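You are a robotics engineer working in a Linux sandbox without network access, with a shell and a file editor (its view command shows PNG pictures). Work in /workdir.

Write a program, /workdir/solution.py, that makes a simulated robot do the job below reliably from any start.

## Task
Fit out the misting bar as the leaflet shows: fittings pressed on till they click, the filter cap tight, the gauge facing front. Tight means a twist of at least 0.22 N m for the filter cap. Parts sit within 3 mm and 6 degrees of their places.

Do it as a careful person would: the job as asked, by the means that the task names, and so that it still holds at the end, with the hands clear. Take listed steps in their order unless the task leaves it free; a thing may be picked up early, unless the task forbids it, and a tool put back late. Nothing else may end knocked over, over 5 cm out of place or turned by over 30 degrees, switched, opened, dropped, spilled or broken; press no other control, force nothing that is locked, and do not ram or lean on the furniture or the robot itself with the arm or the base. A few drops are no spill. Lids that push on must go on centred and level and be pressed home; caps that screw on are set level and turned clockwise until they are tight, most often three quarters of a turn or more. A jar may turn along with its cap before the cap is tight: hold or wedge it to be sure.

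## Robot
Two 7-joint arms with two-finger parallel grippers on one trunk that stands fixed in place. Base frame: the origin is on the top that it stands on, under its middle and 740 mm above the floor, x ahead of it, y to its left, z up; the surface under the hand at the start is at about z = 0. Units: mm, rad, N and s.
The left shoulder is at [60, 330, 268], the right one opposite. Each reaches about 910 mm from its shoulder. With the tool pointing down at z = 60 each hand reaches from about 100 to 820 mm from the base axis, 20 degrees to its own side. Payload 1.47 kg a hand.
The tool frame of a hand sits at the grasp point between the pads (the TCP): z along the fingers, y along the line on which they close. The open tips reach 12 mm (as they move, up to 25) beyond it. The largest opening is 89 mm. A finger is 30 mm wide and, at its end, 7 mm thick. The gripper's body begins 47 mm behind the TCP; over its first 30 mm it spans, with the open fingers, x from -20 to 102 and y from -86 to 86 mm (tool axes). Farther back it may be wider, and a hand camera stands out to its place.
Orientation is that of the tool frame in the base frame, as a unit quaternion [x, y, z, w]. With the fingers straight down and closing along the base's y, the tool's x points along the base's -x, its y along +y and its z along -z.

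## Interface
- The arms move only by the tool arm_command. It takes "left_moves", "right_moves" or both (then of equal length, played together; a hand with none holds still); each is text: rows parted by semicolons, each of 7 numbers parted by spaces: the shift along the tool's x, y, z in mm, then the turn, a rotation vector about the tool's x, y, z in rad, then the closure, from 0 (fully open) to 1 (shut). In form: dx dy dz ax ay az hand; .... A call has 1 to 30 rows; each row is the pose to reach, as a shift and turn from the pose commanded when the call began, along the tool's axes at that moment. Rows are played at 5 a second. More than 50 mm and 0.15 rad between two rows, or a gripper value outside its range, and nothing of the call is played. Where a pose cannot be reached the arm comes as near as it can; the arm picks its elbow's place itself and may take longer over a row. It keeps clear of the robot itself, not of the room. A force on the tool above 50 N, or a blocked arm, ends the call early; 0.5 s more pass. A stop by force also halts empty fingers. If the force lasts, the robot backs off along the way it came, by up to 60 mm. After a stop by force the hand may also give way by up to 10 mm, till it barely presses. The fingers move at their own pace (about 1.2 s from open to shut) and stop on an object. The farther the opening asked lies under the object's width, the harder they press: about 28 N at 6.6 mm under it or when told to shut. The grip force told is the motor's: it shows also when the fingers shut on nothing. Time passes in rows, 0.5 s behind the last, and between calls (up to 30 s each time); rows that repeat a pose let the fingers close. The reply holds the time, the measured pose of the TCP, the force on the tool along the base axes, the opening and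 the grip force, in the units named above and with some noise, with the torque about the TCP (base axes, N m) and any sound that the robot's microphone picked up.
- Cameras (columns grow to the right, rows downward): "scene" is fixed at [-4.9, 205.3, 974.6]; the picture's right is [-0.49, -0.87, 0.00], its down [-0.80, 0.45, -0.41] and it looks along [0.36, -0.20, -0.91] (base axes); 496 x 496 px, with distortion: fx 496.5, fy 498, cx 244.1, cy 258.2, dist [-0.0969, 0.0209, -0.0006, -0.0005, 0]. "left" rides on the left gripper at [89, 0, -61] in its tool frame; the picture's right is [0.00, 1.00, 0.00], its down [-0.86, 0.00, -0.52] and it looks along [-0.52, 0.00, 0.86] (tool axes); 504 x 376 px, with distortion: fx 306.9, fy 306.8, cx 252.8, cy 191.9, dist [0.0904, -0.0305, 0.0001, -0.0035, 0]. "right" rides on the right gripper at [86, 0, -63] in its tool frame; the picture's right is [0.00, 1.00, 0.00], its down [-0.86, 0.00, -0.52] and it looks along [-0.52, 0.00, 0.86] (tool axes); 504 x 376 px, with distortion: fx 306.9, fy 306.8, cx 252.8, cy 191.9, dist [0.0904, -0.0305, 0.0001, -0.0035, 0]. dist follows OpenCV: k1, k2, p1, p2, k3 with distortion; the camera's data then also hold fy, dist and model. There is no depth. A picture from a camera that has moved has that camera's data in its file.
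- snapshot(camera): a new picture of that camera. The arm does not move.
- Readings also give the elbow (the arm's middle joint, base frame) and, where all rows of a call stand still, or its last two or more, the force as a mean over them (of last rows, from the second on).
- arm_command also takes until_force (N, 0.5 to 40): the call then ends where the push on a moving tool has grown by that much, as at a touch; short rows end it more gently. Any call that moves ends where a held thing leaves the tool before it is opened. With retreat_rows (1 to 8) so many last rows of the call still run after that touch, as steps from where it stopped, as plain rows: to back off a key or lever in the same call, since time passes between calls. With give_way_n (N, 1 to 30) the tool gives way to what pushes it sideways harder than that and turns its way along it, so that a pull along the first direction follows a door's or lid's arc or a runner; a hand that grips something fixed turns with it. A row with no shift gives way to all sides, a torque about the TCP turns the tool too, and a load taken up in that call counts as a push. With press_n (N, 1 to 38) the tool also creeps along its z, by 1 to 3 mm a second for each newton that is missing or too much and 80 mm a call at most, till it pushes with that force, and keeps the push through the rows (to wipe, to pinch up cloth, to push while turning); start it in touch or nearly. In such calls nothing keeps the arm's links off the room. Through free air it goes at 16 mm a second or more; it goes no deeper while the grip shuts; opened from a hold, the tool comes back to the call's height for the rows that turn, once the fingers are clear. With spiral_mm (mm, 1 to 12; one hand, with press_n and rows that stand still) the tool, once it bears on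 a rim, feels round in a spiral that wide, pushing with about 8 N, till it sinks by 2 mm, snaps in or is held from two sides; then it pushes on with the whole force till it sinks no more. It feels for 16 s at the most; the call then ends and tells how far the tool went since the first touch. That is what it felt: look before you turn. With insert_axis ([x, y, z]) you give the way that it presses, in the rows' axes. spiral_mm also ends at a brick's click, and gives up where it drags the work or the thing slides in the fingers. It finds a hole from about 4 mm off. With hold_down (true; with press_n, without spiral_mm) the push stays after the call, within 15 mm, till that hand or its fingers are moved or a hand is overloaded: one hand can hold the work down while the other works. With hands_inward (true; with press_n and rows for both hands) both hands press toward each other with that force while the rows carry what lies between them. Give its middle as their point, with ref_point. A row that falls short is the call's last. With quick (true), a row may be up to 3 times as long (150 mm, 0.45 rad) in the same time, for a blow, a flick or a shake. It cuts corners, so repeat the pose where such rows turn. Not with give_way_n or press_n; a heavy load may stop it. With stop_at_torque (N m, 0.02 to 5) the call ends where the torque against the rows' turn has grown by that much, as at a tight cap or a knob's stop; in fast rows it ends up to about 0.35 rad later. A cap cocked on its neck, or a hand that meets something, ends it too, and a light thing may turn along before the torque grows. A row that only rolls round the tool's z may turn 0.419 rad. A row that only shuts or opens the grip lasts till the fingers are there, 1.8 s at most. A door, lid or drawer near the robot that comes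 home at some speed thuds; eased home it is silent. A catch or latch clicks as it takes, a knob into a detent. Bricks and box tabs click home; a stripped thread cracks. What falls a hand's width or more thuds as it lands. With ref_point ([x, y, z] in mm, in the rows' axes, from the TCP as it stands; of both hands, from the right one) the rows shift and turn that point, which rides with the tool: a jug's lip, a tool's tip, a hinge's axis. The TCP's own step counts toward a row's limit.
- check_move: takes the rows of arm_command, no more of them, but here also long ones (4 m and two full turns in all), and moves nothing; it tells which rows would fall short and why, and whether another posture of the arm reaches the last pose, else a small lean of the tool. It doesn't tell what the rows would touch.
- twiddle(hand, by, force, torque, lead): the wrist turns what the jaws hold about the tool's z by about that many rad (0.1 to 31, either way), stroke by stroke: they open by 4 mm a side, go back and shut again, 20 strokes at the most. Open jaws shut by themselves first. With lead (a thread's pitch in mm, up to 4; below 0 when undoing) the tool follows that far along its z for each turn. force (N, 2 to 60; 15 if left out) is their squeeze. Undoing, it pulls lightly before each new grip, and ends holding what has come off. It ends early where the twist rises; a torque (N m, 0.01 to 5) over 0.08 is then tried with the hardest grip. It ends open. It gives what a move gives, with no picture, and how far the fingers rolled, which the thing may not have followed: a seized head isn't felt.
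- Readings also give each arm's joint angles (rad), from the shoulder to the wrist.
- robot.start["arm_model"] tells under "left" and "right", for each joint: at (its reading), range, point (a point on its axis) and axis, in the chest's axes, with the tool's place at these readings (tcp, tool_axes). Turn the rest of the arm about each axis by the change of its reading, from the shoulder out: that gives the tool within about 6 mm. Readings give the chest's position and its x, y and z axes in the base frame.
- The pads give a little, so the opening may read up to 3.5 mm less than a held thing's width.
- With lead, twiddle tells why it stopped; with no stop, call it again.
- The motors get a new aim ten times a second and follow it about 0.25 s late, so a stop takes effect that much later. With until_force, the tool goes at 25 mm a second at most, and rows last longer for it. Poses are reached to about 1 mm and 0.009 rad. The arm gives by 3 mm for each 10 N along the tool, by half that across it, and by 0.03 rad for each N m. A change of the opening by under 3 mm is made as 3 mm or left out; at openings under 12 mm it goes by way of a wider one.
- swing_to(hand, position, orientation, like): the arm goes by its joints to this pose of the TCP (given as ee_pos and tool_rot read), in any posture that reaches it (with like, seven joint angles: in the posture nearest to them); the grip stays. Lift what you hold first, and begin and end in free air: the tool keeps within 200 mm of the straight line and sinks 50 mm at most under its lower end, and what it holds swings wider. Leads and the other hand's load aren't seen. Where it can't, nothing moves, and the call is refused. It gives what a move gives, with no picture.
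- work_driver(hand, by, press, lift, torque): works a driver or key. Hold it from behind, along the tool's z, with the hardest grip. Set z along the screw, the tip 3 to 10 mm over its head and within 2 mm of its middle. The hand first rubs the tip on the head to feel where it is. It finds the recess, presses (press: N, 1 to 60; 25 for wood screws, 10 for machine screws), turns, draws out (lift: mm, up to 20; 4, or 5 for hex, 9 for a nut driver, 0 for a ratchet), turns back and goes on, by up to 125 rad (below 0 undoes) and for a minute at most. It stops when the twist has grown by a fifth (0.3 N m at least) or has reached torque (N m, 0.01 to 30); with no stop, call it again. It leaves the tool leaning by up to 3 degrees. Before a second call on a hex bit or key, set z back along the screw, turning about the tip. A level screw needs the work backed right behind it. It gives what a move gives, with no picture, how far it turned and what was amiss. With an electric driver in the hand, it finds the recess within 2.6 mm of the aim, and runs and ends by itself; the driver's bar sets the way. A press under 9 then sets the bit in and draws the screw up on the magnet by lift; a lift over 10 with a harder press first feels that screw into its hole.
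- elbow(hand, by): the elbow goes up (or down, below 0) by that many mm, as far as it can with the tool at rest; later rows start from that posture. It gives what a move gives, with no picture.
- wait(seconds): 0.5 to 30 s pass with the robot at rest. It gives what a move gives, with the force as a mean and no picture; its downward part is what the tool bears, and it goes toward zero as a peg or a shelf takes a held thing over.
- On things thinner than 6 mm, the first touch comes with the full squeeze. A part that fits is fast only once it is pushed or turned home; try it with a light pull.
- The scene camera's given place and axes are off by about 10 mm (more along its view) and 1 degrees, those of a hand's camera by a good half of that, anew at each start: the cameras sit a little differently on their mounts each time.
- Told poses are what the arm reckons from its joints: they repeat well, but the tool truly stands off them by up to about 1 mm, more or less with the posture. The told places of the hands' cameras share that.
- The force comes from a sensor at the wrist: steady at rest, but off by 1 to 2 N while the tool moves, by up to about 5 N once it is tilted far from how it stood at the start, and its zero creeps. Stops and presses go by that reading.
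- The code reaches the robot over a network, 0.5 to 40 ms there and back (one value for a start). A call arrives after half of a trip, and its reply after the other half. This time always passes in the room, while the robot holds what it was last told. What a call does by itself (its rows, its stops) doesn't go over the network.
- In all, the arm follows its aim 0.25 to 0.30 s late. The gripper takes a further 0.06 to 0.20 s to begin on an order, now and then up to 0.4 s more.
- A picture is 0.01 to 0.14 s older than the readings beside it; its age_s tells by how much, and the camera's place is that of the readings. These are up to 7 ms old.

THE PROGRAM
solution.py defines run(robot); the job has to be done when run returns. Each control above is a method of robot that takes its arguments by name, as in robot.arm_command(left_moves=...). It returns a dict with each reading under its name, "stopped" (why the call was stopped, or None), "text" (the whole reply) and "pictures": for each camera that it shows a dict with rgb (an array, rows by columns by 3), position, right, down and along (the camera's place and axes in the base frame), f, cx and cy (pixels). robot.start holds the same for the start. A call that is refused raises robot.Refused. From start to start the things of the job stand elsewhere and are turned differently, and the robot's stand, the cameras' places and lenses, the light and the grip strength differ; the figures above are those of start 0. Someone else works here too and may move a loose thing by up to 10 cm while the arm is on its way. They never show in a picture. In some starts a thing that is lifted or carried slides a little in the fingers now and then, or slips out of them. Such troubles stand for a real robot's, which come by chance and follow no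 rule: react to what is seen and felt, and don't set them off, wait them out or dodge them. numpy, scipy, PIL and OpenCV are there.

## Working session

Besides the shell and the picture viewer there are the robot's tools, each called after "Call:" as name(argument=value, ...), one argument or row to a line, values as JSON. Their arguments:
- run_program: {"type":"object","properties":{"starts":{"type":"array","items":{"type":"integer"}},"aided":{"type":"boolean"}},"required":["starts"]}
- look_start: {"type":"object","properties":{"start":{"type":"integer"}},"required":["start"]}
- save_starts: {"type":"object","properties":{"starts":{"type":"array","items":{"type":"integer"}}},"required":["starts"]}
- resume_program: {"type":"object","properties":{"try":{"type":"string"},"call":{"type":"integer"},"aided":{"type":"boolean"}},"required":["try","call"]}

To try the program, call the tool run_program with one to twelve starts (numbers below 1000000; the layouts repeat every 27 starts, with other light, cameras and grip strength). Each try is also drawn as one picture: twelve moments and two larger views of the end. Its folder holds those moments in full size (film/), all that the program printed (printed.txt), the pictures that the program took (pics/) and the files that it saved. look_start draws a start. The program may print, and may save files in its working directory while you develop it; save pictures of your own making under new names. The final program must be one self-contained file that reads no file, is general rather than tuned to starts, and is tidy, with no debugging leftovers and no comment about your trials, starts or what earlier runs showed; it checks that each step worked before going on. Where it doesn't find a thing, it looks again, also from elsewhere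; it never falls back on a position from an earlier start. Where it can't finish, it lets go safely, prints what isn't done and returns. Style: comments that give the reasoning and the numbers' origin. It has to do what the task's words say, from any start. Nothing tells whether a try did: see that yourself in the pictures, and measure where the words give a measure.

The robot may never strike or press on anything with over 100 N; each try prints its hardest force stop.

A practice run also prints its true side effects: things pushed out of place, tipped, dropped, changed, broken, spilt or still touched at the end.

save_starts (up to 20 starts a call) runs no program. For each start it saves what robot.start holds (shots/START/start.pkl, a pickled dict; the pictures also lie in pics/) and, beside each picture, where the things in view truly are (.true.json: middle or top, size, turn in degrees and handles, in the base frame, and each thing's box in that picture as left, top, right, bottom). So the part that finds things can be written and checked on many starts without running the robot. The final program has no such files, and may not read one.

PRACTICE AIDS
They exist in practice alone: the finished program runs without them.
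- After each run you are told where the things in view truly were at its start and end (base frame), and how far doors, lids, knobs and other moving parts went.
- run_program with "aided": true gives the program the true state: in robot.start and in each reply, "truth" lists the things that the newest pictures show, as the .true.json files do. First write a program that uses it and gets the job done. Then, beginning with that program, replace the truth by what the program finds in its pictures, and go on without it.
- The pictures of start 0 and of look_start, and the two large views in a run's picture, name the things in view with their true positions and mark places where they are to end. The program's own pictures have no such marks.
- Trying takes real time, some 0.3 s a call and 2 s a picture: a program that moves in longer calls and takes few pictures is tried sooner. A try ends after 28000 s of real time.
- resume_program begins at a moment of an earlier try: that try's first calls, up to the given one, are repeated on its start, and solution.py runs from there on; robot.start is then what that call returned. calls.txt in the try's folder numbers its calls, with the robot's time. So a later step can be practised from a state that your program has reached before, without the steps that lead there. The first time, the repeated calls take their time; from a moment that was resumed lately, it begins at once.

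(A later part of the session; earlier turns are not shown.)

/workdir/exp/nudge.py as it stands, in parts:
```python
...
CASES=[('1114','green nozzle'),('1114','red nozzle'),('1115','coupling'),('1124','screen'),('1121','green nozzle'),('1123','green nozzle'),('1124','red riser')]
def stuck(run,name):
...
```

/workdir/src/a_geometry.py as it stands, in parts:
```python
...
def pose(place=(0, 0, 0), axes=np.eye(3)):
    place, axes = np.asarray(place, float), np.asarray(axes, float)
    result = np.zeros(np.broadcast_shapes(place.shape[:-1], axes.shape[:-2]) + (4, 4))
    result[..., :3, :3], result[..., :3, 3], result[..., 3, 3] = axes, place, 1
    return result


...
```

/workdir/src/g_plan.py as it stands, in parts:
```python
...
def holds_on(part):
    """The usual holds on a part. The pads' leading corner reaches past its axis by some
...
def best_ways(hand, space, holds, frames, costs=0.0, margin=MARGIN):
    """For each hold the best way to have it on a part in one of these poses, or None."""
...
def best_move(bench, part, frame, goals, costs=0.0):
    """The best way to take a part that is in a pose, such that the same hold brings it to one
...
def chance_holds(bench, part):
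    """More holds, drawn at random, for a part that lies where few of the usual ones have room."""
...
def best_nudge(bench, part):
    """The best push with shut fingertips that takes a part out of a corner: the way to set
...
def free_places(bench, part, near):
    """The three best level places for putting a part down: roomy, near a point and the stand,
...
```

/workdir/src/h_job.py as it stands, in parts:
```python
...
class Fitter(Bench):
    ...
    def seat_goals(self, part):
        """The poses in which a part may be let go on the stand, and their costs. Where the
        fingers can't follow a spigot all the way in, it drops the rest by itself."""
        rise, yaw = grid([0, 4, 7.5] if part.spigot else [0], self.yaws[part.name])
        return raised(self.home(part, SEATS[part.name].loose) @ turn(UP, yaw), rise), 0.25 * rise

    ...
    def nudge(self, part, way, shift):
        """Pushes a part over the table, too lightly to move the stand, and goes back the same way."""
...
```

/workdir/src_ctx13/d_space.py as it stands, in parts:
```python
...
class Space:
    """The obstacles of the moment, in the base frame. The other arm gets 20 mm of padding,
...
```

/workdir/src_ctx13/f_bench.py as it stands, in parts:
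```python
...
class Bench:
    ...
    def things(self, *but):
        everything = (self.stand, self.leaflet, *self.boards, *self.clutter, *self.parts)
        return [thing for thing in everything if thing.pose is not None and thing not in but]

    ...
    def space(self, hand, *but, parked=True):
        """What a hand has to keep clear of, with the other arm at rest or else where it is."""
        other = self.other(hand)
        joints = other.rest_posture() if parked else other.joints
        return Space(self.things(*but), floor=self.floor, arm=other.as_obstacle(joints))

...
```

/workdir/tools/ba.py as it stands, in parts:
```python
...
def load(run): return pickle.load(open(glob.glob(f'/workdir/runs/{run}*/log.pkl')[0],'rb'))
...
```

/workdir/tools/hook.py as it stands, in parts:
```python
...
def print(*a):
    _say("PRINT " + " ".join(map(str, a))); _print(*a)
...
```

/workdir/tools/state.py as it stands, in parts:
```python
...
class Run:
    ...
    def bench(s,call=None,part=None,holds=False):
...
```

Call:
run_program(
  starts=[1125,1126,1127,1128,1129,1130,1131,1132,1133,1134,1135,1136],
  aided=true,
)

```text
start 1125: the program ran to its end; ended at 1964 s after 869 calls; force stops 0; side effects: none; picture: runs/048_start1125/film.png
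truly, at the start (base frame, mm): misting bar stand middle [265.0, -7.0, 37.0], turned -96.0 degrees; filter screen middle [276.0, -194.0, 34.0], turned 145.0 degrees; red riser pipe middle [311.0, 235.0, 19.0], turned -66.0 degrees; red mist nozzle middle [356.0, 206.0, 18.0], turned 46.0 degrees; yellow riser pipe middle [390.0, 290.0, 61.0], turned -90.0 degrees; green riser pipe middle [390.0, 350.0, 74.0], turned -90.0 degrees; green mist nozzle middle [444.0, 334.0, 13.0], turned -53.0 degrees; filter cap middle [298.0, -348.0, 22.0], turned -138.0 degrees; pressure gauge middle [394.0, -330.0, 47.0], turned -91.0 degrees; end stopper middle [430.0, -403.0, 11.0], turned -83.0 degrees; hose coupling middle [328.0, 291.0, 21.0], turned 33.0 degrees; leaflet middle [578.0, 45.0, 133.0], turned -91.0 degrees; ware board middle [310.0, 290.0, 13.0], turned -90.0 degrees; ware board middle [314.0, -284.0, 13.0], turned -91.0 degrees
truly, at the end (base frame, mm): misting bar stand middle [265.0, -7.0, 37.0], turned -96.0 degrees; red riser pipe middle [292.0, -100.0, 75.0], turned -43.0 degrees; red mist nozzle middle [292.0, -100.0, 119.0], turned -18.0 degrees; yellow riser pipe middle [299.0, -30.0, 88.0], turned 10.0 degrees; yellow mist nozzle middle [299.0, -30.0, 144.0], turned 99.0 degrees; filter cap middle [226.0, -28.0, 76.0], turned -5.0 degrees; pressure gauge middle [219.0, -103.0, 73.0], turned -95.0 degrees; tap grip middle [234.0, 52.0, 55.0], turned -154.0 degrees; hose coupling middle [241.0, 116.0, 71.0], turned -106.0 degrees
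[dropped yellow nozzle at [186. 338.  90.]]
yellow nozzle: the yellow nozzle slipped out
[dropped red nozzle at [175. 276.  77.]]
red nozzle: the red nozzle slipped out
The misting bar is fitted out.

start 1126: the program ran to its end; ended at 4355 s after 1777 calls; force stops 1, the hardest at 50 N; side effects: none; picture: runs/048_start1126/film.png
truly, at the start (base frame, mm): misting bar stand middle [279.0, 243.0, 37.0], turned -91.0 degrees; filter screen middle [197.0, 17.0, 34.0], turned 47.0 degrees; red riser pipe middle [351.0, 595.0, 19.0], turned -13.0 degrees; red mist nozzle middle [262.0, 600.0, 18.0], turned 107.0 degrees; yellow riser pipe middle [384.0, 551.0, 61.0], turned -97.0 degrees; yellow mist nozzle middle [150.0, 600.0, 9.0], turned 3.0 degrees; green riser pipe middle [391.0, 611.0, 74.0], turned -97.0 degrees; green mist nozzle middle [428.0, 569.0, 16.0], turned -14.0 degrees; filter cap middle [289.0, -73.0, 22.0], turned -59.0 degrees; pressure gauge middle [447.0, -91.0, 13.0], turned -40.0 degrees; end stopper middle [420.0, 117.0, 11.0], turned 108.0 degrees; tap grip middle [402.0, 402.0, 8.0], turned -98.0 degrees; hose coupling middle [331.0, 528.0, 21.0], turned -179.0 degrees; leaflet middle [562.0, 220.0, 133.0], turned -87.0 degrees; ware board middle [308.0, -55.0, 13.0], turned -90.0 degrees; ware board middle [304.0, 562.0, 13.0], turned -97.0 degrees
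truly, at the end (base frame, mm): misting bar stand middle [279.0, 243.0, 37.0], turned -91.0 degrees; red riser pipe middle [314.0, 152.0, 75.0], turned -1.0 degrees; red mist nozzle middle [314.0, 153.0, 120.0], turned -47.0 degrees; yellow riser pipe middle [315.0, 222.0, 88.0], turned 52.0 degrees; green riser pipe middle [316.0, 292.0, 100.0], turned 172.0 degrees; green mist nozzle middle [316.0, 292.0, 169.0], turned 7.0 degrees; filter cap middle [243.0, 219.0, 76.0], turned -108.0 degrees; pressure gauge middle [170.0, 368.0, 10.0], turned -40.0 degrees; end stopper middle [205.0, 327.0, 19.0], turned 40.0 degrees; tap grip middle [244.0, 299.0, 55.0], turned -31.0 degrees; hose coupling middle [245.0, 364.0, 71.0], turned 35.0 degrees
[dropped green nozzle at [184. 355.  82.]]
green nozzle: the green nozzle slipped out
[dropped red nozzle at [152. 410.  65.]]
red nozzle: the red nozzle slipped out
[dropped stopper at [171. 285.  56.]]
stopper: the stopper slipped out
stopper: the stopper is nowhere to be seen
stopper: the stopper is nowhere to be seen
stopper: the stopper is nowhere to be seen
cap: no longer in place: cap
[dropped gauge at [130. 443. 110.]]
gauge: the gauge slipped out
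gauge: no longer in place: gauge
gauge: no longer in place: gauge
gauge: no longer in place: gauge
gauge: the fingers did not close on the gauge as planned
gauge: the fingers did not close on the gauge as planned
gauge: the fingers did not close on the gauge as planned
gauge: the fingers did not close on the gauge as planned
gauge: the gauge can't be got hold of
gauge: the gauge can't be got hold of
stopper: the stopper is nowhere to be seen
stopper: the stopper is nowhere to be seen
stopper: the stopper is nowhere to be seen
gauge: the gauge can't be got hold of
gauge: the gauge can't be got hold of
gauge: the gauge can't be got hold of
gauge: the gauge can't be got hold of
gauge: the gauge can't be got hold of
gauge: the gauge can't be got hold of
gauge: the fingers don't get down to the gauge
gauge: no free way for the left hand
gauge: the fingers don't get down to the gauge
gauge: the gauge can't be got hold of
Not done: stopper, gauge

start 1127: the program ran to its end; ended at 2856 s after 1142 calls; force stops 0; side effects: none; picture: runs/048_start1127/film.png
truly, at the start (base frame, mm): misting bar stand middle [271.0, 36.0, 37.0], turned 151.0 degrees; filter screen middle [224.0, -342.0, 34.0], turned 141.0 degrees; red riser pipe middle [187.0, 239.0, 15.0], turned 179.0 degrees; red mist nozzle middle [310.0, 350.0, 25.0], turned -90.0 degrees; yellow riser pipe middle [390.0, 290.0, 61.0], turned -90.0 degrees; yellow mist nozzle middle [350.0, 225.0, 18.0], turned 105.0 degrees; green riser pipe middle [390.0, 350.0, 74.0], turned -90.0 degrees; green mist nozzle middle [443.0, 306.0, 9.0], turned 79.0 degrees; filter cap middle [287.0, -316.0, 22.0], turned 99.0 degrees; pressure gauge middle [383.0, -330.0, 47.0], turned -94.0 degrees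; end stopper middle [327.0, -401.0, 11.0], turned 27.0 degrees; tap grip middle [290.0, 259.0, 17.0], turned 60.0 degrees; hose coupling middle [426.0, 250.0, 21.0], turned 158.0 degrees; leaflet middle [576.0, -45.0, 133.0], turned -88.0 degrees; ware board middle [310.0, 290.0, 13.0], turned -90.0 degrees; ware board middle [306.0, -279.0, 13.0], turned -94.0 degrees
truly, at the end (base frame, mm): misting bar stand middle [271.0, 36.0, 37.0], turned 151.0 degrees; red riser pipe middle [175.0, 48.0, 75.0], turned 59.0 degrees; red mist nozzle middle [175.0, 48.0, 120.0], turned -66.0 degrees; yellow riser pipe middle [236.0, 14.0, 88.0], turned -162.0 degrees; yellow mist nozzle middle [236.0, 14.0, 145.0], turned 84.0 degrees; green riser pipe middle [298.0, -19.0, 100.0], turned 172.0 degrees; green mist nozzle middle [298.0, -19.0, 170.0], turned 123.0 degrees; filter cap middle [266.0, 80.0, 76.0], turned 65.0 degrees; pressure gauge middle [201.0, 116.0, 73.0], turned 151.0 degrees; end stopper middle [359.0, -53.0, 56.0], turned 131.0 degrees; tap grip middle [337.0, 41.0, 55.0], turned -148.0 degrees; hose coupling middle [393.0, 10.0, 71.0], turned -125.0 degrees
green nozzle: no longer in place: green nozzle
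[dropped stopper at [187. 294.  62.]]
stopper: the stopper slipped out
stopper: something is in the right hand's way
[dropped screen at [143. 249. 104.]]
screen: the screen slipped out
cap: no longer in place: gauge
[dropped coupling at [ 147. -236.   86.]]
coupling: the coupling slipped out
[flipped tap: up 1.00]
The misting bar is fitted out.

start 1128: the program did not end by itself; ended at 667 s after 344 calls; force stops 1, the hardest at 50 N; side effects: none; picture: runs/048_start1128/film.png
truly, at the start (base frame, mm): misting bar stand middle [252.0, -115.0, 37.0], turned -88.0 degrees; filter screen middle [209.0, -384.0, 34.0], turned 126.0 degrees; red riser pipe middle [477.0, 248.0, 10.0], turned -131.0 degrees; red mist nozzle middle [338.0, 262.0, 18.0], turned 22.0 degrees; yellow riser pipe middle [390.0, 190.0, 61.0], turned -90.0 degrees; yellow mist nozzle middle [273.0, 248.0, 18.0], turned 138.0 degrees; green riser pipe middle [390.0, 250.0, 74.0], turned -90.0 degrees; green mist nozzle middle [413.0, 39.0, 9.0], turned 161.0 degrees; filter cap middle [343.0, -444.0, 22.0], turned -38.0 degrees; pressure gauge middle [440.0, -449.0, 17.0], turned 151.0 degrees; end stopper middle [352.0, -321.0, 20.0], turned 163.0 degrees; tap grip middle [400.0, 84.0, 15.0], turned -63.0 degrees; hose coupling middle [166.0, 107.0, 13.0], turned 174.0 degrees; leaflet middle [558.0, -106.0, 133.0], turned -88.0 degrees; ware board middle [310.0, 190.0, 13.0], turned -90.0 degrees; ware board middle [310.0, -390.0, 13.0], turned -90.0 degrees
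truly, at the end (base frame, mm): misting bar stand middle [252.0, -115.0, 37.0], turned -88.0 degrees; filter screen middle [209.0, -384.0, 34.0], turned 126.0 degrees; red riser pipe middle [292.0, -204.0, 75.0], turned -104.0 degrees; red mist nozzle middle [338.0, 262.0, 18.0], turned 22.0 degrees; yellow riser pipe middle [289.0, -134.0, 88.0], turned -102.0 degrees; yellow mist nozzle middle [32.0, -244.0, 9.0], turned -4.0 degrees; green riser pipe middle [286.0, -64.0, 100.0], turned 37.0 degrees; green mist nozzle middle [286.0, -64.0, 169.0], turned -39.0 degrees; filter cap middle [343.0, -444.0, 22.0], turned -38.0 degrees; pressure gauge middle [440.0, -449.0, 17.0], turned 151.0 degrees; end stopper middle [352.0, -321.0, 20.0], turned 163.0 degrees; tap grip middle [400.0, 84.0, 15.0], turned -63.0 degrees; hose coupling middle [166.0, 107.0, 13.0], turned 174.0 degrees; ware board middle [310.0, -390.0, 13.0], turned -90.0 degrees
[dropped yellow riser at [ 122. -225.  105.]]
yellow riser: the yellow riser slipped out
[dropped yellow nozzle at [ 166. -264.   77.]]
yellow nozzle: the yellow nozzle slipped out

start 1129: the program ran to its end; ended at 5180 s after 2031 calls; force stops 0; side effects: none; picture: runs/048_start1129/film.png
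truly, at the start (base frame, mm): misting bar stand middle [273.0, 276.0, 37.0], turned 179.0 degrees; filter screen middle [381.0, -193.0, 34.0], turned 21.0 degrees; red riser pipe middle [199.0, 374.0, 17.0], turned -36.0 degrees; red mist nozzle middle [336.0, 506.0, 18.0], turned 30.0 degrees; yellow riser pipe middle [390.0, 490.0, 61.0], turned -90.0 degrees; yellow mist nozzle middle [354.0, 372.0, 9.0], turned -62.0 degrees; green riser pipe middle [390.0, 550.0, 74.0], turned -90.0 degrees; green mist nozzle middle [134.0, 442.0, 9.0], turned -2.0 degrees; filter cap middle [292.0, -160.0, 22.0], turned 130.0 degrees; pressure gauge middle [374.0, -142.0, 47.0], turned -87.0 degrees; end stopper middle [230.0, -174.0, 20.0], turned 86.0 degrees; tap grip middle [323.0, 450.0, 17.0], turned -127.0 degrees; hose coupling middle [240.0, 535.0, 36.0], turned -90.0 degrees; ware board middle [310.0, 490.0, 13.0], turned -90.0 degrees; tea towel middle [283.0, -354.0, 18.0], its own corners [[276.0, -341.0, 1.0], [230.0, -446.0, 5.0], [239.0, -439.0, 14.0], [391.0, -278.0, 1.0]], 30% lying open; ware board middle [292.0, -101.0, 13.0], turned -87.0 degrees
truly, at the end (base frame, mm): misting bar stand middle [274.0, 275.0, 37.0], turned 179.0 degrees; red riser pipe middle [183.0, 241.0, 75.0], turned -106.0 degrees; red mist nozzle middle [11.0, 268.0, 9.0], turned -24.0 degrees; yellow riser pipe middle [253.0, 240.0, 88.0], turned -88.0 degrees; yellow mist nozzle middle [253.0, 240.0, 144.0], turned -124.0 degrees; green riser pipe middle [323.0, 238.0, 100.0], turned 78.0 degrees; green mist nozzle middle [323.0, 238.0, 170.0], turned 36.0 degrees; filter cap middle [249.0, 312.0, 76.0], turned -67.0 degrees; pressure gauge middle [174.0, 314.0, 73.0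], turned 178.0 degrees; end stopper middle [393.0, 236.0, 56.0], turned -76.0 degrees; tap grip middle [329.0, 310.0, 55.0], turned 57.0 degrees; hose coupling middle [394.0, 308.0, 71.0], turned 96.0 degrees
[dropped yellow riser at [116. 216. 116.]]
yellow riser: the yellow riser slipped out
red riser: the red riser slipped out
red riser: the red riser slipped out
[dropped green nozzle at [183. 348.  96.]]
green nozzle: the green nozzle slipped out
[dropped yellow nozzle at [ 138. -242.   97.]]
yellow nozzle: the yellow nozzle slipped out
[dropped red nozzle at [ 80. 201.  87.]]
red nozzle: the red nozzle slipped out
red nozzle: the fingers don't get down to the red nozzle
red nozzle: the fingers don't get down to the red nozzle
red nozzle: the fingers don't get down to the red nozzle
red nozzle: the fingers don't get down to the red nozzle
red nozzle: no free way for the right hand
red nozzle: the red nozzle can't be got hold of
red nozzle: the red nozzle can't be got hold of
red nozzle: the fingers don't get down to the red nozzle
red nozzle: the fingers don't get down to the red nozzle
[dropped cap at [ 174. -274.   88.]]
cap: the cap slipped out
cap: the cap can't be got hold of
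gauge: the right hand was stopped on its way up
red nozzle: the fingers don't get down to the red nozzle
red nozzle: the fingers don't get down to the red nozzle
red nozzle: no free way for the left hand
red nozzle: the red nozzle can't be got hold of
red nozzle: the fingers don't get down to the red nozzle
red nozzle: the red nozzle can't be got hold of
red nozzle: the red nozzle can't be got hold of
red nozzle: no free way for the right hand
red nozzle: the red nozzle can't be got hold of
red nozzle: the red nozzle can't be got hold of
Not done: red nozzle

start 1130: the program did not end by itself; ended at 914 s after 428 calls; force stops 0; side effects: none; picture: runs/048_start1130/film.png
truly, at the start (base frame, mm): misting bar stand middle [230.0, -5.0, 37.0], turned 7.0 degrees; filter screen middle [206.0, -230.0, 34.0], turned 38.0 degrees; red riser pipe middle [206.0, 347.0, 19.0], turned 9.0 degrees; red mist nozzle middle [414.0, 171.0, 9.0], turned -22.0 degrees; yellow riser pipe middle [383.0, 289.0, 61.0], turned -86.0 degrees; yellow mist nozzle middle [192.0, 286.0, 18.0], turned 68.0 degrees; green riser pipe middle [379.0, 348.0, 74.0], turned -86.0 degrees; green mist nozzle middle [344.0, 217.0, 18.0], turned -168.0 degrees; filter cap middle [296.0, -313.0, 22.0], turned 155.0 degrees; pressure gauge middle [412.0, -341.0, 14.0], turned -157.0 degrees; end stopper middle [252.0, -230.0, 20.0], turned 82.0 degrees; tap grip middle [259.0, 271.0, 17.0], turned -13.0 degrees; hose coupling middle [251.0, 349.0, 21.0], turned -110.0 degrees; leaflet middle [553.0, 22.0, 133.0], turned -92.0 degrees; ware board middle [303.0, 283.0, 13.0], turned -86.0 degrees; ware board middle [285.0, -286.0, 13.0], turned -99.0 degrees
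truly, at the end (base frame, mm): misting bar stand middle [230.0, -5.0, 37.0], turned 7.0 degrees; filter screen middle [206.0, -230.0, 34.0], turned 38.0 degrees; red riser pipe middle [315.0, 41.0, 75.0], turned 40.0 degrees; red mist nozzle middle [136.0, 389.0, 9.0], turned 60.0 degrees; yellow riser pipe middle [246.0, 33.0, 88.0], turned 65.0 degrees; yellow mist nozzle middle [246.0, 32.0, 145.0], turned 47.0 degrees; green riser pipe middle [176.0, 25.0, 100.0], turned 42.0 degrees; green mist nozzle middle [176.0, 25.0, 169.0], turned 12.0 degrees; filter cap middle [296.0, -313.0, 22.0], turned 155.0 degrees; pressure gauge middle [412.0, -341.0, 14.0], turned -157.0 degrees; end stopper middle [252.0, -230.0, 20.0], turned 82.0 degrees; tap grip middle [259.0, 271.0, 17.0], turned -13.0 degrees; hose coupling middle [251.0, 349.0, 21.0], turned -110.0 degrees; ware board middle [303.0, 283.0, 13.0], turned -86.0 degrees
green nozzle: the right hand's swing was stopped: out of reach
[dropped red nozzle at [154. 244.  90.]]
red nozzle: the red nozzle slipped out

start 1131: the program did not end by itself; ended at 1016 s after 470 calls; force stops 0; side effects: none; picture: runs/048_start1131/film.png
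truly, at the start (base frame, mm): misting bar stand middle [272.0, -11.0, 37.0], turned -93.0 degrees; filter screen middle [340.0, -270.0, 34.0], turned 140.0 degrees; red riser pipe middle [145.0, 251.0, 10.0], turned -19.0 degrees; red mist nozzle middle [379.0, 137.0, 9.0], turned -70.0 degrees; yellow riser pipe middle [390.0, 290.0, 61.0], turned -90.0 degrees; yellow mist nozzle middle [421.0, 163.0, 9.0], turned -175.0 degrees; green riser pipe middle [390.0, 350.0, 74.0], turned -90.0 degrees; green mist nozzle middle [265.0, 290.0, 18.0], turned 160.0 degrees; filter cap middle [342.0, -353.0, 22.0], turned -22.0 degrees; pressure gauge middle [396.0, -356.0, 47.0], turned -91.0 degrees; tap grip middle [348.0, 229.0, 17.0], turned -141.0 degrees; hose coupling middle [224.0, 312.0, 21.0], turned -90.0 degrees; ware board middle [310.0, 290.0, 13.0], turned -90.0 degrees; leaflet middle [567.0, -75.0, 133.0], turned -93.0 degrees; ware board middle [317.0, -310.0, 13.0], turned -91.0 degrees
truly, at the end (base frame, mm): misting bar stand middle [272.0, -11.0, 37.0], turned -93.0 degrees; filter screen middle [340.0, -270.0, 34.0], turned 140.0 degrees; red riser pipe middle [304.0, -103.0, 75.0], turned -96.0 degrees; red mist nozzle middle [113.0, 273.0, 9.0], turned -13.0 degrees; yellow riser pipe middle [307.0, -33.0, 88.0], turned 54.0 degrees; yellow mist nozzle middle [307.0, -33.0, 144.0], turned -130.0 degrees; green riser pipe middle [310.0, 37.0, 100.0], turned 64.0 degrees; green mist nozzle middle [310.0, 37.0, 170.0], turned 4.0 degrees; tap grip middle [348.0, 229.0, 17.0], turned -141.0 degrees; hose coupling middle [224.0, 312.0, 21.0], turned -90.0 degrees; ware board middle [310.0, 290.0, 13.0], turned -90.0 degrees
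[dropped green riser at [  80. -206.  107.]]
[dropped yellow riser at [184. 354.  95.]]
[dropped red riser at [ 180. -283.  106.]]
red riser: the red riser slipped out
[dropped yellow nozzle at [ 180. -359.   73.]]
yellow nozzle: the yellow nozzle slipped out
[dropped red nozzle at [107. 210.  70.]]
red nozzle: the red nozzle slipped out

start 1132: the program did not end by itself; ended at 599 s after 313 calls; force stops 1, the hardest at 50 N; side effects: none; picture: runs/048_start1132/film.png
truly, at the start (base frame, mm): misting bar stand middle [256.0, -15.0, 37.0], turned 36.0 degrees; filter screen middle [229.0, -380.0, 34.0], turned 76.0 degrees; red riser pipe middle [321.0, 316.0, 19.0], turned 151.0 degrees; red mist nozzle middle [363.0, 162.0, 9.0], turned -33.0 degrees; yellow riser pipe middle [390.0, 290.0, 61.0], turned -90.0 degrees; yellow mist nozzle middle [434.0, 300.0, 14.0], turned -32.0 degrees; green riser pipe middle [390.0, 350.0, 74.0], turned -90.0 degrees; green mist nozzle middle [416.0, 195.0, 18.0], turned 23.0 degrees; filter cap middle [321.0, -355.0, 22.0], turned 175.0 degrees; pressure gauge middle [436.0, -353.0, 19.0], turned -99.0 degrees; end stopper middle [317.0, -272.0, 20.0], turned 73.0 degrees; tap grip middle [353.0, 212.0, 17.0], turned 101.0 degrees; hose coupling middle [271.0, 331.0, 21.0], turned -62.0 degrees; leaflet middle [563.0, 10.0, 133.0], turned -87.0 degrees; ware board middle [310.0, 290.0, 13.0], turned -90.0 degrees; ware board middle [299.0, -304.0, 13.0], turned -83.0 degrees
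truly, at the end (base frame, mm): misting bar stand middle [256.0, -15.0, 37.0], turned 36.0 degrees; filter screen middle [229.0, -380.0, 34.0], turned 76.0 degrees; red riser pipe middle [308.0, 67.0, 75.0], turned -6.0 degrees; red mist nozzle middle [363.0, 162.0, 9.0], turned -33.0 degrees; yellow riser pipe middle [251.0, 26.0, 88.0], turned -8.0 degrees; yellow mist nozzle middle [139.0, -317.0, 9.0], turned -98.0 degrees; green riser pipe middle [194.0, -15.0, 100.0], turned 161.0 degrees; green mist nozzle middle [194.0, -15.0, 169.0], turned -20.0 degrees; filter cap middle [321.0, -355.0, 22.0], turned 175.0 degrees; pressure gauge middle [436.0, -353.0, 19.0], turned -99.0 degrees; end stopper middle [317.0, -272.0, 20.0], turned 73.0 degrees; tap grip middle [353.0, 212.0, 17.0], turned 101.0 degrees; hose coupling middle [271.0, 331.0, 21.0], turned -62.0 degrees; ware board middle [299.0, -304.0, 13.0], turned -83.0 degrees; tea towel middle [283.0, -554.0, 18.0], its own corners [[276.0, -541.0, 1.0], [230.0, -646.0, 5.0], [239.0, -639.0, 14.0], [391.0, -478.0, 1.0]], 30% lying open
[dropped yellow nozzle at [ 190. -319.   77.]]
yellow nozzle: the yellow nozzle slipped out

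start 1133: the program did not end by itself; ended at 1048 s after 449 calls; force stops 0; side effects: none; picture: runs/048_start1133/film.png
truly, at the start (base frame, mm): misting bar stand middle [232.0, -20.0, 37.0], turned 35.0 degrees; red riser pipe middle [260.0, 253.0, 19.0], turned 171.0 degrees; red mist nozzle middle [412.0, 152.0, 9.0], turned -49.0 degrees; yellow riser pipe middle [381.0, 294.0, 61.0], turned -89.0 degrees; yellow mist nozzle middle [337.0, 334.0, 18.0], turned 158.0 degrees; green riser pipe middle [380.0, 354.0, 74.0], turned -89.0 degrees; green mist nozzle middle [262.0, 324.0, 18.0], turned -127.0 degrees; filter cap middle [307.0, -326.0, 22.0], turned -87.0 degrees; pressure gauge middle [387.0, -321.0, 47.0], turned -87.0 degrees; end stopper middle [294.0, -240.0, 20.0], turned -13.0 degrees; tap grip middle [175.0, 310.0, 15.0], turned 57.0 degrees; hose coupling middle [215.0, 222.0, 21.0], turned 120.0 degrees; leaflet middle [571.0, -9.0, 133.0], turned -88.0 degrees; ware board middle [301.0, 293.0, 13.0], turned -89.0 degrees; ware board middle [304.0, -281.0, 13.0], turned -87.0 degrees
truly, at the end (base frame, mm): misting bar stand middle [232.0, -20.0, 37.0], turned 35.0 degrees; red riser pipe middle [284.0, 61.0, 75.0], turned 78.0 degrees; red mist nozzle middle [412.0, 152.0, 9.0], turned -49.0 degrees; yellow riser pipe middle [227.0, 21.0, 88.0], turned -166.0 degrees; yellow mist nozzle middle [337.0, 334.0, 18.0], turned 158.0 degrees; green riser pipe middle [170.0, -19.0, 100.0], turned -17.0 degrees; green mist nozzle middle [56.0, 419.0, 9.0], turned 169.0 degrees; pressure gauge middle [387.0, -321.0, 47.0], turned -87.0 degrees; tap grip middle [175.0, 310.0, 15.0], turned 57.0 degrees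; hose coupling middle [215.0, 222.0, 21.0], turned 120.0 degrees; ware board middle [301.0, 293.0, 13.0], turned -89.0 degrees
[dropped green riser at [ 177. -369.   96.]]
green riser: the green riser slipped out
green riser: the green riser can't be got hold of
[dropped green nozzle at [178. 393.  85.]]
green nozzle: the green nozzle slipped out

start 1134: the program ran to its end; ended at 3622 s after 1616 calls; force stops 0; side effects: mist stopper on the floor; picture: runs/048_start1134/film.png
truly, at the start (base frame, mm): misting bar stand middle [277.0, -33.0, 37.0], turned 179.0 degrees; filter screen middle [267.0, -199.0, 34.0], turned 42.0 degrees; red riser pipe middle [332.0, 173.0, 14.0], turned -149.0 degrees; red mist nozzle middle [323.0, 242.0, 18.0], turned -90.0 degrees; yellow riser pipe middle [390.0, 290.0, 61.0], turned -90.0 degrees; yellow mist nozzle middle [467.0, 239.0, 9.0], turned 13.0 degrees; green riser pipe middle [390.0, 350.0, 74.0], turned -90.0 degrees; green mist nozzle middle [316.0, 316.0, 18.0], turned 132.0 degrees; filter cap middle [300.0, -348.0, 22.0], turned -96.0 degrees; pressure gauge middle [380.0, -356.0, 47.0], turned -96.0 degrees; end stopper middle [224.0, -357.0, 20.0], turned -29.0 degrees; tap grip middle [415.0, 152.0, 8.0], turned -116.0 degrees; hose coupling middle [173.0, 258.0, 13.0], turned -177.0 degrees; leaflet middle [568.0, -19.0, 133.0], turned -85.0 degrees; ware board middle [310.0, 290.0, 13.0], turned -90.0 degrees; ware board middle [305.0, -303.0, 13.0], turned -96.0 degrees
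truly, at the end (base frame, mm): misting bar stand middle [277.0, -33.0, 37.0], turned 179.0 degrees; red riser pipe middle [186.0, -67.0, 75.0], turned -179.0 degrees; red mist nozzle middle [186.0, -67.0, 119.0], turned -17.0 degrees; yellow riser pipe middle [256.0, -68.0, 88.0], turned 83.0 degrees; yellow mist nozzle middle [256.0, -68.0, 145.0], turned -54.0 degrees; green riser pipe middle [326.0, -69.0, 100.0], turned 40.0 degrees; green mist nozzle middle [326.0, -69.0, 170.0], turned -69.0 degrees; filter cap middle [253.0, 4.0, 76.0], turned 37.0 degrees; pressure gauge middle [178.0, 5.0, 73.0], turned 178.0 degrees; tap grip middle [333.0, 2.0, 55.0], turned 55.0 degrees; hose coupling middle [398.0, 1.0, 71.0], turned -40.0 degrees
[dropped green riser at [ 176. -377.  108.]]
green riser: the green riser slipped out
[dropped yellow riser at [136. 429. 115.]]
yellow riser: the yellow riser slipped out
[dropped red nozzle at [ 114. -205.   77.]]
red nozzle: the red nozzle slipped out
stopper: the stopper slipped out
stopper: the stopper is nowhere to be seen
stopper: the stopper is nowhere to be seen
stopper: the stopper is nowhere to be seen
[dropped screen at [ 193. -352.   83.]]
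screen: the screen slipped out
cap: no longer in place: gauge
[flipped tap: up 1.00]
stopper: the stopper is nowhere to be seen
stopper: the stopper is nowhere to be seen
stopper: the stopper is nowhere to be seen
Not done: stopper

start 1135: the program did not end by itself; ended at 1718 s after 798 calls; force stops 0; side effects: none; picture: runs/048_start1135/film.png
truly, at the start (base frame, mm): misting bar stand middle [268.0, 6.0, 37.0], turned -22.0 degrees; filter screen middle [330.0, -179.0, 34.0], turned -81.0 degrees; red riser pipe middle [327.0, 214.0, 18.0], turned 20.0 degrees; red mist nozzle middle [232.0, 240.0, 18.0], turned 86.0 degrees; yellow riser pipe middle [371.0, 303.0, 61.0], turned -84.0 degrees; yellow mist nozzle middle [400.0, 208.0, 18.0], turned -19.0 degrees; green riser pipe middle [365.0, 362.0, 74.0], turned -84.0 degrees; green mist nozzle middle [442.0, 295.0, 9.0], turned -121.0 degrees; filter cap middle [314.0, -350.0, 22.0], turned 31.0 degrees; pressure gauge middle [409.0, -338.0, 19.0], turned 114.0 degrees; end stopper middle [252.0, -248.0, 20.0], turned -152.0 degrees; tap grip middle [175.0, 211.0, 15.0], turned -50.0 degrees; hose coupling middle [334.0, 265.0, 21.0], turned 67.0 degrees; leaflet middle [552.0, 23.0, 133.0], turned -89.0 degrees; ware board middle [292.0, 294.0, 13.0], turned -84.0 degrees; ware board middle [308.0, -265.0, 13.0], turned -91.0 degrees
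truly, at the end (base frame, mm): misting bar stand middle [268.0, 6.0, 37.0], turned -22.0 degrees; filter screen middle [278.0, -37.0, 60.0], turned -30.0 degrees; red riser pipe middle [365.0, 5.0, 75.0], turned 51.0 degrees; red mist nozzle middle [365.0, 5.0, 120.0], turned 30.0 degrees; yellow riser pipe middle [300.0, 32.0, 88.0], turned 41.0 degrees; yellow mist nozzle middle [301.0, 32.0, 145.0], turned -177.0 degrees; green riser pipe middle [236.0, 58.0, 100.0], turned 25.0 degrees; green mist nozzle middle [236.0, 58.0, 170.0], turned -106.0 degrees; filter cap middle [380.0, 116.0, 25.0], turned -142.0 degrees; end stopper middle [171.0, 85.0, 56.0], turned 57.0 degrees; tap grip middle [276.0, 131.0, 8.0], turned -59.0 degrees; hose coupling middle [334.0, 265.0, 21.0], turned 67.0 degrees; leaflet middle [552.0, 23.0, 133.0], turned -89.0 degrees; ware board middle [292.0, 294.0, 13.0], turned -84.0 degrees
[dropped green nozzle at [148. 234.  74.]]
green nozzle: the green nozzle slipped out
green nozzle: the green nozzle can't be got hold of
[dropped yellow nozzle at [ 184. -338.   88.]]
yellow nozzle: the yellow nozzle slipped out

start 1136: the program did not end by itself; ended at 2674 s after 1128 calls; force stops 1, the hardest at 50 N; side effects: none; picture: runs/048_start1136/film.png
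truly, at the start (base frame, mm): misting bar stand middle [244.0, -23.0, 37.0], turned 155.0 degrees; filter screen middle [212.0, -236.0, 34.0], turned -85.0 degrees; red riser pipe middle [347.0, 344.0, 19.0], turned -125.0 degrees; red mist nozzle middle [254.0, 333.0, 18.0], turned -77.0 degrees; yellow riser pipe middle [390.0, 290.0, 61.0], turned -90.0 degrees; yellow mist nozzle middle [312.0, 292.0, 18.0], turned 119.0 degrees; green riser pipe middle [390.0, 350.0, 74.0], turned -90.0 degrees; green mist nozzle middle [367.0, 165.0, 9.0], turned -28.0 degrees; filter cap middle [301.0, -336.0, 22.0], turned -97.0 degrees; pressure gauge middle [403.0, -354.0, 45.0], turned -63.0 degrees; end stopper middle [215.0, -411.0, 11.0], turned -2.0 degrees; tap grip middle [330.0, 224.0, 17.0], turned 78.0 degrees; leaflet middle [568.0, -93.0, 133.0], turned -95.0 degrees; ware board middle [310.0, 290.0, 13.0], turned -90.0 degrees; ware board middle [306.0, -291.0, 13.0], turned -97.0 degrees
truly, at the end (base frame, mm): misting bar stand middle [244.0, -23.0, 37.0], turned 155.0 degrees; red riser pipe middle [147.0, -18.0, 75.0], turned 66.0 degrees; red mist nozzle middle [147.0, -18.0, 120.0], turned 62.0 degrees; yellow riser pipe middle [211.0, -48.0, 88.0], turned 164.0 degrees; yellow mist nozzle middle [211.0, -48.0, 145.0], turned 176.0 degrees; green riser pipe middle [274.0, -77.0, 100.0], turned -140.0 degrees; green mist nozzle middle [274.0, -77.0, 170.0], turned -63.0 degrees; filter cap middle [236.0, 20.0, 76.0], turned 120.0 degrees; pressure gauge middle [143.0, 382.0, 16.0], turned 95.0 degrees; end stopper middle [338.0, -106.0, 56.0], turned 103.0 degrees; tap grip middle [309.0, -14.0, 55.0], turned 154.0 degrees; hose coupling middle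 [368.0, -41.0, 71.0], turned -20.0 degrees; ware board middle [310.0, 290.0, 13.0], turned -90.0 degrees
[dropped yellow riser at [ 88. 203.  75.]]
yellow riser: the yellow riser slipped out
red riser: it found no way there; nothing moved
[flipped cap: up -0.00]
cap: the cap does not find its seat
coupling: the coupling slipped out
[flipped tap: up 1.00]
[dropped gauge at [174. 377.  62.]]
gauge: the gauge slipped out
gauge: no longer in place: gauge
```

```bash
cd /workdir; mkdir -p data/048; cp -r runs/048_* data/048/; df -h . | tail -1; for s in 1128 1130 1131 1132 1133 1135 1136; do echo == $s; ls runs/048_start$s | tr '\n' ' '; tail -n 4 runs/048_start$s/trace.txt | cut -c1-200; tail -n 2 runs/048_start$s/printed.txt | cut -c1-200; done
```

```text
/dev/vda        252G   16G   66G  19% /
== 1128
calls.txt film film.png pics printed.txt solution.py states.pkl trace.txt  344 t 666.2 c  112     spot -> True err[0.4 -0.1 -0.2] tilt 91.1/90 at[32 -244 9]
 344 t 666.2 c  112   find -> None err[0.4 -0.1 -0.2] tilt 91.1/90 at[32 -244 9]
 344 t 666.2 c  112   mount(yellow nozzle)
 344 t 666.2 c  114     lay_out(yellow nozzle, inf, True)
[dropped yellow nozzle at [ 166. -264.   77.]]
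yellow nozzle: the yellow nozzle slipped out
== 1130
calls.txt film film.png pics printed.txt solution.py states.pkl trace.txt  428 t 913.9 c  142         spot((.,.,.), red nozzle, [140.0 399.3 9.0], 60.00)
 428 t 913.9 c  143         spot -> True err[0.5 -0.9 -0.1] tilt 91.1/90 at[136 388 9]
 428 t 913.9 c  143       find -> None err[0.5 -0.9 -0.1] tilt 91.1/90 at[136 388 9]
 428 t 913.9 c  145     lay_out(red nozzle, inf, True)
[dropped red nozzle at [154. 244.  90.]]
red nozzle: the red nozzle slipped out
== 1131
calls.txt film film.png pics printed.txt solution.py states.pkl trace.txt  470 t1015.6 c  154     spot -> True err[-0.4 -0.8 -0.8] tilt 91.1/91 at[113 272 8]
 470 t1015.6 c  154   find -> None err[-0.4 -0.8 -0.8] tilt 91.1/91 at[113 272 8]
 470 t1015.6 c  154   mount(red nozzle)
 470 t1015.6 c  156     lay_out(red nozzle, inf, True)
[dropped red nozzle at [107. 210.  70.]]
red nozzle: the red nozzle slipped out
== 1132
calls.txt film film.png pics printed.txt solution.py states.pkl trace.txt  313 t 598.6 c   92     spot -> True err[0.7 -0.8 -0.1] tilt 91.1/90 at[140 -318 9]
 313 t 598.6 c   92   find -> None err[0.7 -0.8 -0.1] tilt 91.1/90 at[140 -318 9]
 313 t 598.6 c   92   mount(yellow nozzle)
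 313 t 598.6 c   93     lay_out(yellow nozzle, inf, True)
[dropped yellow nozzle at [ 190. -319.   77.]]
yellow nozzle: the yellow nozzle slipped out
== 1133
calls.txt film film.png pics printed.txt solution.py states.pkl trace.txt  449 t1047.5 c  251     spot -> True err[0.4 0.4 -0.2] tilt 91.1/90 at[56 419 9]
 449 t1047.5 c  251   find -> None err[0.4 0.4 -0.2] tilt 91.1/90 at[56 419 9]
 449 t1047.5 c  251   mount(green nozzle)
 449 t1047.5 c  253     lay_out(green nozzle, inf, True)
[dropped green nozzle at [178. 393.  85.]]
green nozzle: the green nozzle slipped out
== 1135
calls.txt film film.png pics printed.txt solution.py states.pkl trace.txt  796 t1716.4 c  462         . snapshot #177 right
 797 t1718.4 c  462         . swing r n1  p[402.3 154.1 171.3] f[-1.2 0.2 0.0] tz0.02 g0.0 q[1.0 0.8 0.0 1.1 -0.0 1.6 0.4]
 798 t1718.4 c  462         . snapshot #178 right
 798 t1718.4 c  462       find -> None err[-0.9 -1.6 -2.0] tilt 90.0/90 at[379 114 23]
[dropped yellow nozzle at [ 184. -338.   88.]]
yellow nozzle: the yellow nozzle slipped out
== 1136
calls.txt film film.png pics printed.txt solution.py states.pkl trace.txt 1128 t2673.5 c  816         . snapshot #235 left
1128 t2673.5 c  816       find -> None err[2.2 0.7 1.3] tilt 66.6/72 at[145 383 17]
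1128 t2673.5 c  816   mount(gauge)
1128 t2673.5 c  823     lay_out(gauge, inf, True)
gauge: the gauge slipped out
gauge: no longer in place: gauge
```

```bash
cd /workdir; cat > exp/mem.py <<'E'
__name__='x'
exec(open('/workdir/exp/nudge.py').read())
import tracemalloc,resource
S=pickle.load(open('/tmp/stuck.pkl','rb'))
def m(label,f):
    tracemalloc.start(); t0=time.time(); r=f(); print(f'{label:28s} peak {tracemalloc.get_traced_memory()[1]/1e6:6.0f} MB {time.time()-t0:5.1f}s',flush=True); tracemalloc.stop(); return r
run,name=CASES[0]
R=Run('046_start'+run); b=R.bench(S[run,name][0]); b.floor=0; p=R.P[name]; p.pose=S[run,name][1]
p.holds=m('holds_on',lambda:holds_on(p)); print(len(p.holds),'holds',len(Space(b.things()).balls),'balls')
for n in ('green riser','gauge','cap'): m('holds_on '+n,lambda:holds_on(R.P[n]))
m('best_move',lambda:best_move(b,p,p.pose,*b.seat_goals(p)))
m('chance',lambda:chance_holds(b,p))
m('all ways',lambda:best_ways(b.hands[0],b.space(b.hands[0],p),p.holds,p.pose@p.twins))
m('nudge',lambda:best_nudge(b,p))
c=R.P['cap']; c.holds=holds_on(c); print(len(c.holds))
m('all ways cap',lambda:best_ways(b.hands[1],b.space(b.hands[1],c),c.holds,c.pose@c.twins))
m('chance cap',lambda:chance_holds(b,c))
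m('free_places',lambda:list(free_places(b,c,c.middle)))
print('maxrss',resource.getrusage(0).ru_maxrss/1e3)
E
python3 exp/mem.py; tail -n 12 runs/048_start1135/trace.txt | cut -c1-170 | grep -v '\. s'
```

```text
holds_on                     peak    132 MB   0.4s
970 holds 4009 balls
holds_on green riser         peak    277 MB   0.7s
holds_on gauge               peak    716 MB   1.8s
holds_on cap                 peak     95 MB   0.3s
best_move                    peak      9 MB   2.3s
chance                       peak    184 MB   1.1s
all ways                     peak    142 MB   0.8s
nudge                        peak   3053 MB   8.3s
826
all ways cap                 peak    672 MB   7.1s
chance cap                   peak   1209 MB  27.9s
free_places                  peak    115 MB   0.0s
maxrss 3235.048
 789 t1708.0 c  461         . arm_c r n1  p[370.9 129.9 38.1] f[-0.7 0.3 -0.2] tz-0.02 g61.7
 790 t1709.2 c  461         . arm_c r n3  p[370.6 129.6 58.2] f[-1.0 0.1 -0.7] tz0.00 g61.7
 791 t1710.7 c  461         . arm_c r n5  p[370.7 129.6 235.3] f[-0.6 0.1 -0.9] tz-0.03 g61.7
 792 t1712.4 c  461         . arm_c r n1  p[371.2 130.0 235.4] f[-0.5 0.2 -0.3] tz-0.04 g0.0
 792 t1712.4 c  461       find(cap)
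 798 t1718.4 c  462       find -> None err[-0.9 -1.6 -2.0] tilt 90.0/90 at[379 114 23]
```

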